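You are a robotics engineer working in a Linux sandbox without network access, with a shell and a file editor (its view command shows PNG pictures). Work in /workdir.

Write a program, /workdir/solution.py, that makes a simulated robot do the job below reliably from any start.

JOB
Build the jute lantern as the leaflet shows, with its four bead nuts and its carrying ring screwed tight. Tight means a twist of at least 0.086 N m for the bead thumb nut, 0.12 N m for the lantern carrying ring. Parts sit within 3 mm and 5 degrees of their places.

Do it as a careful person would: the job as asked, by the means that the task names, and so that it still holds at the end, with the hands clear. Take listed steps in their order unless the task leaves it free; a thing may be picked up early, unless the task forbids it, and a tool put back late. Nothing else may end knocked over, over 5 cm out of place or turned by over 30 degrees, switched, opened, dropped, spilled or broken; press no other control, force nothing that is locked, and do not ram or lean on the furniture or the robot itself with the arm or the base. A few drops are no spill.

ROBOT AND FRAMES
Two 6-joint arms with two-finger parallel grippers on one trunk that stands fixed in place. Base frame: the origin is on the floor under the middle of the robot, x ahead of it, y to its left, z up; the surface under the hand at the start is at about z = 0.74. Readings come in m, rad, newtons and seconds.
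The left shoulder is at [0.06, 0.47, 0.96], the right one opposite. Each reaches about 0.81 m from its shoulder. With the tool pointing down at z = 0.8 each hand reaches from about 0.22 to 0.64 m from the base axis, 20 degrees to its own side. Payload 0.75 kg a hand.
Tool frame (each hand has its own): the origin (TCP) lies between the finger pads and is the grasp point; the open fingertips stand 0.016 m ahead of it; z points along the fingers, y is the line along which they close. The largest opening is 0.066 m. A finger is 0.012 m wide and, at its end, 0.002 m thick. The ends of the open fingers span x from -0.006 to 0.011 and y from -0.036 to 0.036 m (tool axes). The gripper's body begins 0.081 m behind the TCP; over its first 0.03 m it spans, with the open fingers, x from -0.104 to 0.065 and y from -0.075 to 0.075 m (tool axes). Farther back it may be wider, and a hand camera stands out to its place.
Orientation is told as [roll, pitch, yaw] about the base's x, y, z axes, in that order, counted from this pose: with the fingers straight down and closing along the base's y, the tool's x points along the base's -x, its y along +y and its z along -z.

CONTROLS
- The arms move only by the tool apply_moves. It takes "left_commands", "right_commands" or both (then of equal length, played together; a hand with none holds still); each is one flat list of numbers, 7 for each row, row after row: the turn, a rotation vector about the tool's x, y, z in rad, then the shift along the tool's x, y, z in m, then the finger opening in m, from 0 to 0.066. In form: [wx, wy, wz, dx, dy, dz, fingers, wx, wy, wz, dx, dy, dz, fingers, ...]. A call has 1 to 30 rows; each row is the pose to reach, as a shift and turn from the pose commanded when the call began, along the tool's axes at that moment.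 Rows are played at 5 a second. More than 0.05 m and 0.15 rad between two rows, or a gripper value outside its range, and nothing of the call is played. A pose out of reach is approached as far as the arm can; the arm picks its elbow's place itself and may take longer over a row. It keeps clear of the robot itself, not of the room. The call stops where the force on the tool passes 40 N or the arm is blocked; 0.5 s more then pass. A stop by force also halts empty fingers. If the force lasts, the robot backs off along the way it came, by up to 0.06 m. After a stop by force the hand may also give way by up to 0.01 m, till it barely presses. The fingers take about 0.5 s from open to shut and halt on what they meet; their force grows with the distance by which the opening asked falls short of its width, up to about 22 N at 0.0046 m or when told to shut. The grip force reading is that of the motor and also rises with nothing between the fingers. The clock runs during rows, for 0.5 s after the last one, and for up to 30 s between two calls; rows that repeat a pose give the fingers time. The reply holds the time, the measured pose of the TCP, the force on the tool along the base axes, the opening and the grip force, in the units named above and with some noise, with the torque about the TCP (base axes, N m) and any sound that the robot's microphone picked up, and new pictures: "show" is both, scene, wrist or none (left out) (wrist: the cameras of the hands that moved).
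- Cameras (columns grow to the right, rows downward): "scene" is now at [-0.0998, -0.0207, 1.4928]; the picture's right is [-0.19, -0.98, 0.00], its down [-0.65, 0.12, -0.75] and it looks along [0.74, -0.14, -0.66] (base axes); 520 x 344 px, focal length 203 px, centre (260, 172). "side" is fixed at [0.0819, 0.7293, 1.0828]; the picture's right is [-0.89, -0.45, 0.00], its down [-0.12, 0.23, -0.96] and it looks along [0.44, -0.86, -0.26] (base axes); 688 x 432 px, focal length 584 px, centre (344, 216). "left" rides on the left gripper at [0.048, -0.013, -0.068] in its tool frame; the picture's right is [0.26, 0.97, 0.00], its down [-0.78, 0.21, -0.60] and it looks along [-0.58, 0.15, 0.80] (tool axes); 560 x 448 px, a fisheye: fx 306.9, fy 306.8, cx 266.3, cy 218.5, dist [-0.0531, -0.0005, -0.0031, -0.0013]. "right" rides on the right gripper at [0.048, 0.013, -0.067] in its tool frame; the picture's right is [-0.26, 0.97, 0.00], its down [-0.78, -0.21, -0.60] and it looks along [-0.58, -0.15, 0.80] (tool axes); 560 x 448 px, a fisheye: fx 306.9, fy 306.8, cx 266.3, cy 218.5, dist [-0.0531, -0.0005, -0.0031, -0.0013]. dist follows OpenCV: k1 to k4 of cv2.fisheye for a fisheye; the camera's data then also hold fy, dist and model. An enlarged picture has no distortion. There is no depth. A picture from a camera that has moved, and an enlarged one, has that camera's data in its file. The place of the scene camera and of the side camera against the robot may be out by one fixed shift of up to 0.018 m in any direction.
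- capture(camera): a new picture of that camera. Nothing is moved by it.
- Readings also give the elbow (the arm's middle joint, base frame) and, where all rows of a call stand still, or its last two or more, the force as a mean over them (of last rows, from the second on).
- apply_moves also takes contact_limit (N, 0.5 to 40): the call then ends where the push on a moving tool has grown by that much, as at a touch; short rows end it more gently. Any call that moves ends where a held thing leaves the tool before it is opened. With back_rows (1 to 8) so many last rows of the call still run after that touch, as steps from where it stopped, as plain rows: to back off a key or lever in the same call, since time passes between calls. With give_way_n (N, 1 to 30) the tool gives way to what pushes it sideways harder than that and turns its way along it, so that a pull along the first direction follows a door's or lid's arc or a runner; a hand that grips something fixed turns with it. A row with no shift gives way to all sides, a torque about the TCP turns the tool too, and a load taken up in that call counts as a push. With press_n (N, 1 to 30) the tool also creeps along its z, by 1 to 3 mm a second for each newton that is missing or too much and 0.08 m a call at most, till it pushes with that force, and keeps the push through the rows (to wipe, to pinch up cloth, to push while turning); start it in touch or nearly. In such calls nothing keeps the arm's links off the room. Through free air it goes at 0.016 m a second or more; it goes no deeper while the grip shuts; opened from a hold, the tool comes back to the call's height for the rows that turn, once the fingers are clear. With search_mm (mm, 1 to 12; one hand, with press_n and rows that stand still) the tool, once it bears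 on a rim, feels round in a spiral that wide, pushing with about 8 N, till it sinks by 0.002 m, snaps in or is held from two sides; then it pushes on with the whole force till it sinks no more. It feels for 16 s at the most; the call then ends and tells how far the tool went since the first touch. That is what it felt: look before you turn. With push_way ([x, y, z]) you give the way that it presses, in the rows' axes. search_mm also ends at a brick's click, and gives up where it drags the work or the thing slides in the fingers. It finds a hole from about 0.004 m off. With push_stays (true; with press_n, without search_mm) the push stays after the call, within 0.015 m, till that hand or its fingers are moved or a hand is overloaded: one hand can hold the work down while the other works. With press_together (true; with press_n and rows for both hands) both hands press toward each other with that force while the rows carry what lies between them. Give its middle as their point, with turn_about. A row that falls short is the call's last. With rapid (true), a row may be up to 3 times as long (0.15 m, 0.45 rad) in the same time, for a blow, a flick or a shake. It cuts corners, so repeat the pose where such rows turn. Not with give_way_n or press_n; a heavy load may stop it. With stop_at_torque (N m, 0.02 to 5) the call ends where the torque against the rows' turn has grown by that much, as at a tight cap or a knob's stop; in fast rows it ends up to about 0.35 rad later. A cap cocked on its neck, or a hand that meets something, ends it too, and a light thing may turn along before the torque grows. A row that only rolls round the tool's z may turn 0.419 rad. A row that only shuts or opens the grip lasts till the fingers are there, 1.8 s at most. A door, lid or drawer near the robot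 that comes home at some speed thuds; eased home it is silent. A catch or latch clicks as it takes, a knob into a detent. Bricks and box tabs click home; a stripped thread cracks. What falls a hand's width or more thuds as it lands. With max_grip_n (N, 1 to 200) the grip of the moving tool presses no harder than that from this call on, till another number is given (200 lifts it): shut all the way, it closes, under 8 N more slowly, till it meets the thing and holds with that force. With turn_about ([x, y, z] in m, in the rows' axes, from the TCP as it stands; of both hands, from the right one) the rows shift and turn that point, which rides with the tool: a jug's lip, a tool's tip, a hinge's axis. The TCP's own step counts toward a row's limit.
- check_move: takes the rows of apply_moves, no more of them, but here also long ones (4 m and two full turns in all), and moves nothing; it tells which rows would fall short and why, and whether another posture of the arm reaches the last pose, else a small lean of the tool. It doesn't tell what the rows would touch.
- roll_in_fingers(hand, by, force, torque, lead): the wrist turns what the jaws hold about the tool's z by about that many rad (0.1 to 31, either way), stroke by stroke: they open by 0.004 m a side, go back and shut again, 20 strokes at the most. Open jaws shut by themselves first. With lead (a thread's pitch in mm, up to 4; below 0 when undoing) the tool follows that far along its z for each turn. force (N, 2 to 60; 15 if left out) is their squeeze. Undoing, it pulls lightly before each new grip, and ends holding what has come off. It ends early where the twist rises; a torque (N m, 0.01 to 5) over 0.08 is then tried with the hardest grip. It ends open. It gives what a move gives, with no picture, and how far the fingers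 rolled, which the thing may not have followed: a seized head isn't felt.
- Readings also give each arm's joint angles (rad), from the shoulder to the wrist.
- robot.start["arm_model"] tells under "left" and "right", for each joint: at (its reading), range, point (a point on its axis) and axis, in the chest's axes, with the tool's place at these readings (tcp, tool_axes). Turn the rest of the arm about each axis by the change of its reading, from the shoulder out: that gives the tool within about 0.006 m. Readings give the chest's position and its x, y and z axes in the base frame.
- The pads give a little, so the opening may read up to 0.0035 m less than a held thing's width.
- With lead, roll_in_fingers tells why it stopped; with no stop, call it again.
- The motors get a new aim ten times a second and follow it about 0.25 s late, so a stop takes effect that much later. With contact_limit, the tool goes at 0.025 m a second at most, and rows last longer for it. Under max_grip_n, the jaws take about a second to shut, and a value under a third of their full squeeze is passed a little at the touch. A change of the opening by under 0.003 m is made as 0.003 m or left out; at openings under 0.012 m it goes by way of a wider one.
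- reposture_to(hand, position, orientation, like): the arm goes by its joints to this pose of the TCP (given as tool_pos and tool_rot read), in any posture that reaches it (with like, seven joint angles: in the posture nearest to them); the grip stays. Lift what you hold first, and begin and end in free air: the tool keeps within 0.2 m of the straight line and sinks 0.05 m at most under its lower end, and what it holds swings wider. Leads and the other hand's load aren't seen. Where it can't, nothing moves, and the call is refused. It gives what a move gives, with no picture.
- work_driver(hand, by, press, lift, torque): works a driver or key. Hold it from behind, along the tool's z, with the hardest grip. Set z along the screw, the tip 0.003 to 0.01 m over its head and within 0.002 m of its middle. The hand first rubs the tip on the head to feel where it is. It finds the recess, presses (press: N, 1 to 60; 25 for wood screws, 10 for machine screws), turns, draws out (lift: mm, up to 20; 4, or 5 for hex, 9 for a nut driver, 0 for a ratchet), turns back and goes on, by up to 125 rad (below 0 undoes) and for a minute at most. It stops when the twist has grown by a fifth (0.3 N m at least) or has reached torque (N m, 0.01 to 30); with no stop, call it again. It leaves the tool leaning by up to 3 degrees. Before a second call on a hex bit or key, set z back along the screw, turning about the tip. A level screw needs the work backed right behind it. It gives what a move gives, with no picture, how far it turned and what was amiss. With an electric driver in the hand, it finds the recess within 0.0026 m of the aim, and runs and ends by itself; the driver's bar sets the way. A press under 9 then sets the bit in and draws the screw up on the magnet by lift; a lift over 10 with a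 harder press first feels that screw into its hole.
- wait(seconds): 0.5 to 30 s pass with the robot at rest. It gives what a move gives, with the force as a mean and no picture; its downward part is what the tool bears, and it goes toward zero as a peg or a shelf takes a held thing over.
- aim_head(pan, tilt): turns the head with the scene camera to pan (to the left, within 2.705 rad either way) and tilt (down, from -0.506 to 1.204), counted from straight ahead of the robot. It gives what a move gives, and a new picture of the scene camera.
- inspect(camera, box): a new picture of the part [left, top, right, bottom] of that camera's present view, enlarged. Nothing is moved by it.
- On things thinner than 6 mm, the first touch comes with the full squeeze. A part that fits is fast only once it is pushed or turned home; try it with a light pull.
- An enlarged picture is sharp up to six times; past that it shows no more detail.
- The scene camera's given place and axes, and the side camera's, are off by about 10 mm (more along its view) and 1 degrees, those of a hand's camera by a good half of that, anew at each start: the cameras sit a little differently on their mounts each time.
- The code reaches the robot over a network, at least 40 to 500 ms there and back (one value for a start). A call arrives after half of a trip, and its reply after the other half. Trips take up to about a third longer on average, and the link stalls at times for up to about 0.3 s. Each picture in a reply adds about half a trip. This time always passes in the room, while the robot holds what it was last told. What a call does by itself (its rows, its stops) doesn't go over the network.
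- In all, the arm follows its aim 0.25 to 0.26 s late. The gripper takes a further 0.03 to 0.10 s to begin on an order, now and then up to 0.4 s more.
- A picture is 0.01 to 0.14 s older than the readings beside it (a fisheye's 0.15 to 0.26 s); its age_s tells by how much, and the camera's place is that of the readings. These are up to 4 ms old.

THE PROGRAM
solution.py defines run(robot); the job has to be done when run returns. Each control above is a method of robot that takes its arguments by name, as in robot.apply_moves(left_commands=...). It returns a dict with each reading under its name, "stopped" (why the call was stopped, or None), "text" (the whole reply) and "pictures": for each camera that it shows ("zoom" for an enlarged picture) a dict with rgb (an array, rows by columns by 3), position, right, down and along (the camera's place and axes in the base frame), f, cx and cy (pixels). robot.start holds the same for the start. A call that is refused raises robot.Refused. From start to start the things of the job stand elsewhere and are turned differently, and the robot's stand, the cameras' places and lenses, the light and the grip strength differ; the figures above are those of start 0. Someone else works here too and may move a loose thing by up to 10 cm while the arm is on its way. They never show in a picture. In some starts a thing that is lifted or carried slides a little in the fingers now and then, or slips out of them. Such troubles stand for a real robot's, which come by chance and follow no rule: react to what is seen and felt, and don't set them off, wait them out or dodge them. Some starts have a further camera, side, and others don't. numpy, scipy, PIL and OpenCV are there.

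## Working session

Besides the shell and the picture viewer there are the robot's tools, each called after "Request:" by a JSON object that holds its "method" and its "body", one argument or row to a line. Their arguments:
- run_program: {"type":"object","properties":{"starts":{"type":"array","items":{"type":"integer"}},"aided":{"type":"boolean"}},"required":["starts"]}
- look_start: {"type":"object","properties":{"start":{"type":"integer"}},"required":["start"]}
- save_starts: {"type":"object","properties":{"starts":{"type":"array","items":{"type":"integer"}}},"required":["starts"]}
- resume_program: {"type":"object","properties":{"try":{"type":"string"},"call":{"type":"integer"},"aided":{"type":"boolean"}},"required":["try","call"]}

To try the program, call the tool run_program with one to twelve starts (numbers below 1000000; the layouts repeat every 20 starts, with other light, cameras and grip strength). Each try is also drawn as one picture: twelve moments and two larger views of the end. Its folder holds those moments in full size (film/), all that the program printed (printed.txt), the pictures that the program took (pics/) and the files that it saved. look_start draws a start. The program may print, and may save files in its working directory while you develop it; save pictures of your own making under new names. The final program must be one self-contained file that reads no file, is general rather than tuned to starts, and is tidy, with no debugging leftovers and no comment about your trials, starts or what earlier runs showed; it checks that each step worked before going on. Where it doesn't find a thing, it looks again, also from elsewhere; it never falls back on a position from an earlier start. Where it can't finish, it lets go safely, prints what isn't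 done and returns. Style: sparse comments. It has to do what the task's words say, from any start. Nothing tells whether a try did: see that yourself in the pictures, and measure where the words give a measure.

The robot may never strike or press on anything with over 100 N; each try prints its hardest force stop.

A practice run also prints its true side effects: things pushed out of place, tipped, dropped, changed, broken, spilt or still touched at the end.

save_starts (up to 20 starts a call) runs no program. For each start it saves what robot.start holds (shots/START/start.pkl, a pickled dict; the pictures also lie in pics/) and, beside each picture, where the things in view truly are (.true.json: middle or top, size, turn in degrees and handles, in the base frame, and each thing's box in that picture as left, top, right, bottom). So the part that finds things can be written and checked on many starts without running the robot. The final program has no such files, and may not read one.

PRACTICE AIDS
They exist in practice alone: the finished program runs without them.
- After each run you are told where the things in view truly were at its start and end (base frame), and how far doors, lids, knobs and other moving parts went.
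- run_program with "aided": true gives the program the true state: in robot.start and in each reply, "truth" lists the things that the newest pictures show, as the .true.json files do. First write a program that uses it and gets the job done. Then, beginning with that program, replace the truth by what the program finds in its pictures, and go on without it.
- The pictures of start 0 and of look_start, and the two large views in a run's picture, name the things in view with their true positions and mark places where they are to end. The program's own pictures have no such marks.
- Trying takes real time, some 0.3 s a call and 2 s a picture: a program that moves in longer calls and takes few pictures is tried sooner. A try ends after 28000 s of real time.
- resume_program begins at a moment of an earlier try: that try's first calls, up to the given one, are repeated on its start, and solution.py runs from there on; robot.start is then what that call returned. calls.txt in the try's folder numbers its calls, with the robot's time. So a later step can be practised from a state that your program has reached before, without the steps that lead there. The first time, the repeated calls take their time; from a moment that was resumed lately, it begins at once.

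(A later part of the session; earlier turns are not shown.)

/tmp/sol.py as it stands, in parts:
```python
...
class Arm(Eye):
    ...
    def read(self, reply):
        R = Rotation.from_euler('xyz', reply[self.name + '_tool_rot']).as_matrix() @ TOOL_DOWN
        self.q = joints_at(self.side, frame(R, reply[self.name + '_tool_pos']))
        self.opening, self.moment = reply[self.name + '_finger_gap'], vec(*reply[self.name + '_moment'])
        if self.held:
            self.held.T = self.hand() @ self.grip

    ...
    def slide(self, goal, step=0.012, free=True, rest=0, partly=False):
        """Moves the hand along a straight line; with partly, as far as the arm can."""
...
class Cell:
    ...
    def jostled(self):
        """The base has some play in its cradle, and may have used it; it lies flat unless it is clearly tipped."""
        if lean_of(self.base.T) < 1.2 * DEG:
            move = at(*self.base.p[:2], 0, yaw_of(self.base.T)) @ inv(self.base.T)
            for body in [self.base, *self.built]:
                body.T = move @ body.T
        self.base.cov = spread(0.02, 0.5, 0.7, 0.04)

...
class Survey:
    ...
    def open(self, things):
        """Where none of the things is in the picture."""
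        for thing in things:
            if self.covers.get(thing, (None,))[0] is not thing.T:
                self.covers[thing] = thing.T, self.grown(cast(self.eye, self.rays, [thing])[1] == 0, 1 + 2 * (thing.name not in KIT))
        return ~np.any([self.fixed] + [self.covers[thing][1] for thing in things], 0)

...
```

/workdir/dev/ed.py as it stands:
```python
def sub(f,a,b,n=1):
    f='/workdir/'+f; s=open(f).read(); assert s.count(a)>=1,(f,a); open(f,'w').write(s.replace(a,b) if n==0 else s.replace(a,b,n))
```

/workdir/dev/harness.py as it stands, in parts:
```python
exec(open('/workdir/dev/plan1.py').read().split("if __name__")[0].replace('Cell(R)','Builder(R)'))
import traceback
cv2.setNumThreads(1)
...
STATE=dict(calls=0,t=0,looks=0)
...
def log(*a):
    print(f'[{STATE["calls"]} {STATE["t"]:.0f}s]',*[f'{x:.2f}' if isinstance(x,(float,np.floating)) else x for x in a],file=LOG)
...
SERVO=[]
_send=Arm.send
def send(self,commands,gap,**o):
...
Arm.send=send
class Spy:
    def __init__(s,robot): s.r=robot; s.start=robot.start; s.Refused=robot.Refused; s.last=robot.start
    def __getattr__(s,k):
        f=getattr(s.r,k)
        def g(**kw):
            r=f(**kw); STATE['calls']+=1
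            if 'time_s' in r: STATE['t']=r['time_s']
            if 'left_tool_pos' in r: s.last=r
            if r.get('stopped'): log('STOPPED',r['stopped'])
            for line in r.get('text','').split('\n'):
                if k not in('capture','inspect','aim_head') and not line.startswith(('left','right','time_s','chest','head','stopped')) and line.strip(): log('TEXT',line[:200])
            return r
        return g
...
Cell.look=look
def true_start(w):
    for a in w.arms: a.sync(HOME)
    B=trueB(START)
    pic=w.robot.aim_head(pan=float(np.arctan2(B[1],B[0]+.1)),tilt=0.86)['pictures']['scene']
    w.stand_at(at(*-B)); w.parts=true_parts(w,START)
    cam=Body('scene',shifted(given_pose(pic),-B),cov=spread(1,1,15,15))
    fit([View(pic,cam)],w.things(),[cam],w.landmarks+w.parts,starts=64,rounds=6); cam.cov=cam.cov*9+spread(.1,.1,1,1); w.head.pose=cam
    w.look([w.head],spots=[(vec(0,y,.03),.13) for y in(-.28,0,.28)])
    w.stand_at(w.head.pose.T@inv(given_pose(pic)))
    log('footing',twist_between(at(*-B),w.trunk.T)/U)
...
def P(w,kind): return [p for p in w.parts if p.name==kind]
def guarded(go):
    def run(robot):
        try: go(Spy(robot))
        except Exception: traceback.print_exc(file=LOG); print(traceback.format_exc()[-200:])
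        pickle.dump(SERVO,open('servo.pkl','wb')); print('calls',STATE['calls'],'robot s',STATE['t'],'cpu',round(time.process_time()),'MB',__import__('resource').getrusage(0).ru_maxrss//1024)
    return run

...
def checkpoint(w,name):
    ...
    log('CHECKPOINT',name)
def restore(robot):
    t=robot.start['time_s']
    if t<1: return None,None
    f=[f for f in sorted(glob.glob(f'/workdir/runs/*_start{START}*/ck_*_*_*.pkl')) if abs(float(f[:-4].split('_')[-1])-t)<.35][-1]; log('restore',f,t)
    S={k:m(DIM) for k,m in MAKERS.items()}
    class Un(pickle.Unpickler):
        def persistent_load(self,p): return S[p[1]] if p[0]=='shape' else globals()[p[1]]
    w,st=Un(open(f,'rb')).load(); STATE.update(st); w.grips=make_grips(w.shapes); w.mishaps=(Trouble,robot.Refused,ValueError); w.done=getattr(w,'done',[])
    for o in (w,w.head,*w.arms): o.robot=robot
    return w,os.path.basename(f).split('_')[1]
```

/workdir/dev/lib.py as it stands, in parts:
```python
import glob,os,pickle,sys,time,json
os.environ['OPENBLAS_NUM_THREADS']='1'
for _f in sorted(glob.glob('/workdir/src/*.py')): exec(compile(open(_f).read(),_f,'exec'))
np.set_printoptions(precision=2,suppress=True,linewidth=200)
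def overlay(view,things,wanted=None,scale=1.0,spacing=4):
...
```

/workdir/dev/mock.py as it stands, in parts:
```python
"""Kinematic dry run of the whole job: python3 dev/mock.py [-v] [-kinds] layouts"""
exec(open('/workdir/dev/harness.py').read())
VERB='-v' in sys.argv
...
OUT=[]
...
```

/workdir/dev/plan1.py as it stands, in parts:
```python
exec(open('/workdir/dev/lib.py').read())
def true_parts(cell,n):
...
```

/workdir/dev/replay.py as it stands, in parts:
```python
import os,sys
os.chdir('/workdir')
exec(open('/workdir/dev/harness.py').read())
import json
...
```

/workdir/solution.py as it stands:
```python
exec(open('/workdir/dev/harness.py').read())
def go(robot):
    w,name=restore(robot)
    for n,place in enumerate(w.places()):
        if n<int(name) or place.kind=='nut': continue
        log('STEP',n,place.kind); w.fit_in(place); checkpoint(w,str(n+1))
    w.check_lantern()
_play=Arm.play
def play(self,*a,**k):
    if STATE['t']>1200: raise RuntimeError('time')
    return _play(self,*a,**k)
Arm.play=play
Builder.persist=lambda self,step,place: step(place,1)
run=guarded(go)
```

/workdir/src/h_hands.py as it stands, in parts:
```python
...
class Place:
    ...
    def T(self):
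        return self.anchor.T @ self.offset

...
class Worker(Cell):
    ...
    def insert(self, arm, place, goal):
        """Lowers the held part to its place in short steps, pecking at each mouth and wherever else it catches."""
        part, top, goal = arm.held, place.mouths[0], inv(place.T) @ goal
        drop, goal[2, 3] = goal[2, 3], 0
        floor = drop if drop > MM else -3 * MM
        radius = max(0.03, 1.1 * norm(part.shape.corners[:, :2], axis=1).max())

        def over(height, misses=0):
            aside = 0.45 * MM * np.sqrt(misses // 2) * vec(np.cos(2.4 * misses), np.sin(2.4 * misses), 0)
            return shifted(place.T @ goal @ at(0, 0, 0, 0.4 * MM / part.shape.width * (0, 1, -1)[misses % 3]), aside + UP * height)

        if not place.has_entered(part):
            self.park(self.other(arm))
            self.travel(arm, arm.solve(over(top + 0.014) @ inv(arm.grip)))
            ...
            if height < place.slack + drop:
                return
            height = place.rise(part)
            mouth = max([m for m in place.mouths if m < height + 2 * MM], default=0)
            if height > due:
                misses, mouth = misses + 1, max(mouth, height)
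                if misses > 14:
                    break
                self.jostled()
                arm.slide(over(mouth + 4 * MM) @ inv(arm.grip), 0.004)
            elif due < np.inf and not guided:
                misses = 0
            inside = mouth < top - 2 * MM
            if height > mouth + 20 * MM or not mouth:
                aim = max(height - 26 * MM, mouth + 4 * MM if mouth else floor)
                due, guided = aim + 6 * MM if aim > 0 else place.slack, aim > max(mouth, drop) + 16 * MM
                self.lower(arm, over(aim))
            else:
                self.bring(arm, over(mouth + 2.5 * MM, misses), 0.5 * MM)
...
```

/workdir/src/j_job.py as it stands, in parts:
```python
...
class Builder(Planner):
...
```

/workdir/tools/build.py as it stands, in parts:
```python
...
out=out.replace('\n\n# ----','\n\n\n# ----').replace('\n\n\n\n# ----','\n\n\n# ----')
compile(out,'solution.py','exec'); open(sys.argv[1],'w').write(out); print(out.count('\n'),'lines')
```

```bash
cd /workdir && free -m | head -2 && python3 - <<'EOF'
exec(open('/workdir/dev/ed.py').read())
sub('src/h_hands.py',"""            aside = 0.45 * MM * np.sqrt(misses // 2) * vec(""","""            aside = bias + 0.45 * MM * np.sqrt(misses // 2) * vec(""")
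sub('src/h_hands.py',"""        floor = drop if drop > MM else -3 * MM
""","""        floor, bias = drop if drop > MM else -3 * MM, 0 * UP
""")
sub('src/h_hands.py',"""                self.jostled()
                arm.slide(over(mouth + 4 * MM)""","""                self.jostled()
                bias = np.clip(bias + (place.T[:3, 3] - part.p) * vec(0.5, 0.5, 0) * inside, -1.5 * MM, 1.5 * MM)
                arm.slide(over(mouth + 4 * MM)""")
EOF
cat > tools/build_log.py <<'EOF'
"""Self-contained build that keeps the notes and logs: python3 tools/build_log.py OUT [extra.py]"""
import glob,sys,re
text=''.join(open(f).read() for f in sorted(glob.glob('/workdir/src/*.py')))
lib=open('/workdir/dev/lib.py').read(); h=open('/workdir/dev/harness.py').read()
tail='\nimport glob,os,pickle,sys,time,json\n'+lib[lib.index('np.set_printoptions'):lib.index('PL=[')]
tail+=h[h.index('import traceback'):h.index('_send=Arm.send')]+h[h.index('class Spy'):h.index('def true_start')]+h[h.index('def P(w'):h.index('def restore')]
tail+='''
_fit_in,_prepare=Builder.fit_in,Builder.prepare
def fit_in(self,place):
    n=len(self.done); log('STEP',n,place.kind); _fit_in(self,place); checkpoint(self,str(n+1))
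def prepare(self):
    _prepare(self); checkpoint(self,'0')
Builder.fit_in,Builder.prepare=fit_in,prepare
'''
if len(sys.argv)>2: tail+=open(sys.argv[2]).read()
tail+='run=guarded(run)\n'
out="import os\nos.environ['OPENBLAS_NUM_THREADS']='1'\n"+text+tail
compile(out,'solution.py','exec'); open(sys.argv[1],'w').write(out); print(out.count('\n'),'lines')
EOF
python3 tools/build_log.py /tmp/sol_log.py && tail -75 /tmp/sol_log.py | cut -c1-170; python3 -c "
exec(open('/tmp/sol_log.py').read()); print('ok')"; (python3 dev/mock.py 2 7 5 & python3 dev/mock.py 9 13 10; wait)
```

```text
               total        used        free      shared  buff/cache   available
Mem:            3984         357        3514          13         369        3627
2411 lines
    W=np.zeros((h*((len(ims)+cols-1)//cols),w*cols,3),np.uint8)
    for i,m in enumerate(ims):
        m=np.ascontiguousarray(m).copy()
        if labels: cv2.putText(m,str(labels[i]),(4,16),0,.55,(255,255,0),1,cv2.LINE_AA)
        W[h*(i//cols):h*(i//cols)+m.shape[0],w*(i%cols):w*(i%cols)+m.shape[1]]=m
    cv2.imwrite(out,W[...,::-1])
import traceback
cv2.setNumThreads(1)
START=int(os.getcwd().split('start')[-1].split('_')[0]) if 'start' in os.getcwd() else 0
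LOG=open('log.txt','w',buffering=1) if 'runs' in os.getcwd() else sys.stdout
STATE=dict(calls=0,t=0,looks=0)
U=np.r_[[DEG]*3,[MM]*3]
def log(*a):
    print(f'[{STATE["calls"]} {STATE["t"]:.0f}s]',*[f'{x:.2f}' if isinstance(x,(float,np.floating)) else x for x in a],file=LOG)
def note(*a):
    log(*a)
    if a[0]=='TROUBLE' and 'ValueError' in a[1] or 'LinAlg' in str(a[-1]): traceback.print_exc(file=LOG)
SERVO=[]
class Spy:
    def __init__(s,robot): s.r=robot; s.start=robot.start; s.Refused=robot.Refused; s.last=robot.start
    def __getattr__(s,k):
        f=getattr(s.r,k)
        def g(**kw):
            r=f(**kw); STATE['calls']+=1
            if 'time_s' in r: STATE['t']=r['time_s']
            if 'left_tool_pos' in r: s.last=r
            if r.get('stopped'): log('STOPPED',r['stopped'])
            for line in r.get('text','').split('\n'):
                if k not in('capture','inspect','aim_head') and not line.startswith(('left','right','time_s','chest','head','stopped')) and line.strip(): log('TEXT',line[
            return r
        return g
def pose_text(T): return f'p{T[:3,3]/MM} lean{np.r_[T[:2,2]/DEG]} yaw{yaw_of(T)/DEG:.1f}'
_look=Cell.look
def look(self,eyes,subjects=(),*a,**k):
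    before=[e.camera().T for e in eyes]; was=[s.T for s in subjects]; t=time.process_time()
    r=_look(self,eyes,subjects,*a,**k); STATE['looks']+=1; n=STATE['looks']
    log(f'look{n}',f'q={self.quality:.2f}',*[f'{e.name[0]}{twist_between(T,e.camera().T)/U}' for e,T in zip(eyes,before)],'base',twist_between(frame(),self.base.T)[2:5]/U
    for s,T,x in zip(subjects,was,r): log('   ',s.name,f'{x[0]:.2f}/{x[1]}',pose_text(s.T),'d',twist_between(T,s.T)/U)
    if self.views:
        os.makedirs('looks',exist_ok=True); W=self.things()
        sheet([overlay(v,W,self.landmarks+self.built+list(subjects),spacing=9) for v in self.views],f'looks/{n:03d}.jpg',min(3,len(self.views)))
    return r
Cell.look=look
def P(w,kind): return [p for p in w.parts if p.name==kind]
def guarded(go):
    def run(robot):
        try: go(Spy(robot))
        except Exception: traceback.print_exc(file=LOG); print(traceback.format_exc()[-200:])
        pickle.dump(SERVO,open('servo.pkl','wb')); print('calls',STATE['calls'],'robot s',STATE['t'],'cpu',round(time.process_time()),'MB',__import__('resource').getrusag
    return run

def state(w,a): r=w.robot.last; return f"gap {r[a.name+'_finger_gap']*1e3:.1f} F {r[a.name+'_finger_force']} f {np.array(r[a.name+'_ft_force'])} m {np.array(r[a.name+'_mo
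def checkpoint(w,name):
    r=w.robot; views=w.views,w.surveys,w.overviews; w.views=None; w.surveys=w.overviews=[]; objs=[w,w.head,*w.arms]
    for o in objs: o.robot=None
    import types
    def dump(o):
        if isinstance(o,(Body,Eye,Cell)): return o
    sh={id(s):k for k,s in w.shapes.items()}
    class Pk(pickle.Pickler):
        def persistent_id(self,o):
            if isinstance(o,Shape) and id(o) in sh: return ('shape',sh[id(o)])
            if isinstance(o,type) and o.__name__ in globals() and globals()[o.__name__] is o and o.__module__ not in('numpy',): return ('class',o.__name__)
    g=w.grips; w.grips=None; m=w.mishaps; w.mishaps=None
    Pk(open(f'ck_{name}_{STATE["calls"]}_{STATE["t"]:.1f}.pkl','wb')).dump((w,dict(STATE))); w.grips=g; w.mishaps=m; w.views,w.surveys,w.overviews=views
    for o in objs: o.robot=r
    log('CHECKPOINT',name)

_fit_in,_prepare=Builder.fit_in,Builder.prepare
def fit_in(self,place):
    n=len(self.done); log('STEP',n,place.kind); _fit_in(self,place); checkpoint(self,str(n+1))
def prepare(self):
    _prepare(self); checkpoint(self,'0')
Builder.fit_in,Builder.prepare=fit_in,prepare
run=guarded(run)
ok
9 3016s cpu75 | soc: picL2.3 setL2.1 picR0.5 insR0.5 | can: picR0.1 insR0.1 | pos: picR0.6 insR0.5 | pos: picR0.1 insR0.1 | pos: picR0.1 insR0.1 | pos: picR0.2 insR0.1 | pan: picR0.2 insR0.2 | pan: picL2.0 hanL2.0 insR0.1 | pan: picR0.1 insR0.1 | pan: picL2.1 hanL2.0 insR0.1 | pla: picR0.7 insR0.3 | nut: picR1.1 insR0.2 arcR136@30 396s | nut: picR0.6 insR0.1 arcR212@0 342s | nut: picR0.6 insR0.1 arcR216@0 331s | nut: picR2.8 insR1.6 arcR216@0 362s | roo: picR0.0 insR0.0 | rin: picR0.8 insR0.7 arcR156@20 458s
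2 3432s cpu80 | soc: picL4.2 setL4.1 picR2.8 insR2.7 | can: picR3.3 insR3.3 | pos: picL2.7 insL2.7 | pos: picR1.3 insR1.0 | pos: picR0.4 insR0.4 | pos: picL1.5 setL1.4 picR0.2 insR0.1 | pan: picR3.6 insR3.2 | pan: picL1.6 insL1.5 low-1.0 | pan: picR1.8 insR1.7 low-1.0 | pan: picL2.2 hanL2.1 insR0.3 | pla: picL0.5 insL0.4 | nut: picR2.1 insR1.4 arcL40@40 655s | nut: picR1.6 insR0.2 arcR100@40 408s | nut: picR1.4 insR0.3 arcL112@40 415s | nut: picR1.1 insR0.1 arcR160@20 373s | roo: picR0.2 insR0.1 | rin: picR0.8 insR0.8 arcR92@40 456s
13 3017s cpu77 | soc: picL2.4 setL2.3 picR0.5 insR0.5 | can: picR0.1 insR0.1 | pos: picR0.6 insR0.5 | pos: picR0.1 insR0.1 | pos: picR0.1 insR0.1 | pos: picR0.2 insR0.1 | pan: picR0.2 insR0.2 | pan: picL2.0 hanL2.0 insR0.1 | pan: picR0.1 insR0.1 | pan: picL2.1 hanL2.0 insR0.1 | pla: picR0.7 insR0.3 | nut: picR1.1 insR0.2 arcR136@30 390s | nut: picR0.6 insR0.1 arcR212@0 346s | nut: picR1.2 insR0.1 arcR216@0 350s | nut: picR2.5 insR1.7 arcR216@0 346s | roo: picR0.0 insR0.0 | rin: picR0.8 insR0.7 arcR156@20 458s
7 2923s cpu74 | soc: picL3.2 setL2.3 picR0.4 insR0.4 | can: picR0.5 insR0.1 | pos: picR0.2 insR0.2 | pos: picR0.1 insR0.1 | pos: picR0.1 insR0.1 | pos: picR0.1 insR0.1 | pan: picR0.1 insR0.1 | pan: picL2.1 hanL2.0 insR0.1 | pan: picR0.0 insR0.0 | pan: picL2.1 hanL2.0 insR0.1 | pla: picR0.3 insR0.1 | nut: picR0.8 insR0.1 arcR160@20 362s | nut: picR0.7 insR0.1 arcR216@0 369s | nut: picR0.8 insR0.1 arcR212@0 345s | nut: picR1.0 insR0.1 arcR212@0 345s | roo: picR0.0 insR0.0 | rin: picR0.8 insR0.7 arcR212@0 376s
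10 2815s cpu66 | soc: picL2.0 setL1.9 picR0.7 insR0.5 | can: picR0.3 insR0.0 | pos: picR0.1 insR0.1 | pos: picR0.1 insR0.1 | pos: picR0.1 insR0.1 | pos: picR0.1 insR0.1 | pan: picR0.0 insR0.0 | pan: picR1.7 insR1.4 low-1.0 | pan: picR0.0 insR0.0 | pan: picL2.1 hanL2.0 insR0.1 | pla: picR0.2 insR0.1 | nut: picR0.6 insR0.1 arcR216@0 354s | nut: picR0.6 insR0.1 arcR216@0 342s | nut: picR0.6 insR0.1 arcR216@0 332s | nut: picR0.6 insR0.1 arcR216@0 331s | roo: picR0.0 insR0.0 | rin: picR0.4 insR0.2 arcR212@0 366s
5 3033s cpu73 | soc: picL2.0 setL1.9 picR0.5 insR0.5 | can: picR0.3 insR0.1 | pos: picR0.6 insR0.5 | pos: picR0.1 insR0.1 | pos: picR0.1 insR0.1 | pos: picR0.2 insR0.1 | pan: picR0.2 insR0.2 | pan: picL2.0 hanL2.0 insR0.1 | pan: picR0.1 insR0.1 | pan: picL2.1 hanL2.0 insR0.1 | pla: picR0.7 insR0.3 | nut: picR1.1 insR0.2 arcR136@30 396s | nut: picR0.6 insR0.1 arcR212@0 335s | nut: picR0.9 insR0.1 arcR216@0 355s | nut: picR3.0 insR1.5 arcR216@0 347s | roo: picR0.0 insR0.0 | rin: picR0.8 insR0.7 arcR156@20 458s
```

```bash
cd /workdir && cat > dev/extra_cap.py <<'EOF'
_play=Arm.play
STEP0=[0]
def play(self,*a,**k):
    if STATE['t']>3750 or STATE['t']-STEP0[0]>1100: raise RuntimeError('time')
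    return _play(self,*a,**k)
Arm.play=play
_fit2=Builder.fit_in
def fit2(self,place):
    STEP0[0]=STATE['t']; _fit2(self,place)
Builder.fit_in=fit2
EOF
python3 tools/build_log.py solution.py dev/extra_cap.py && python3 -c "
exec(open('solution.py').read()); print('ok')"
cp -r src /tmp/src_021
```

```text
2421 lines
ok
```

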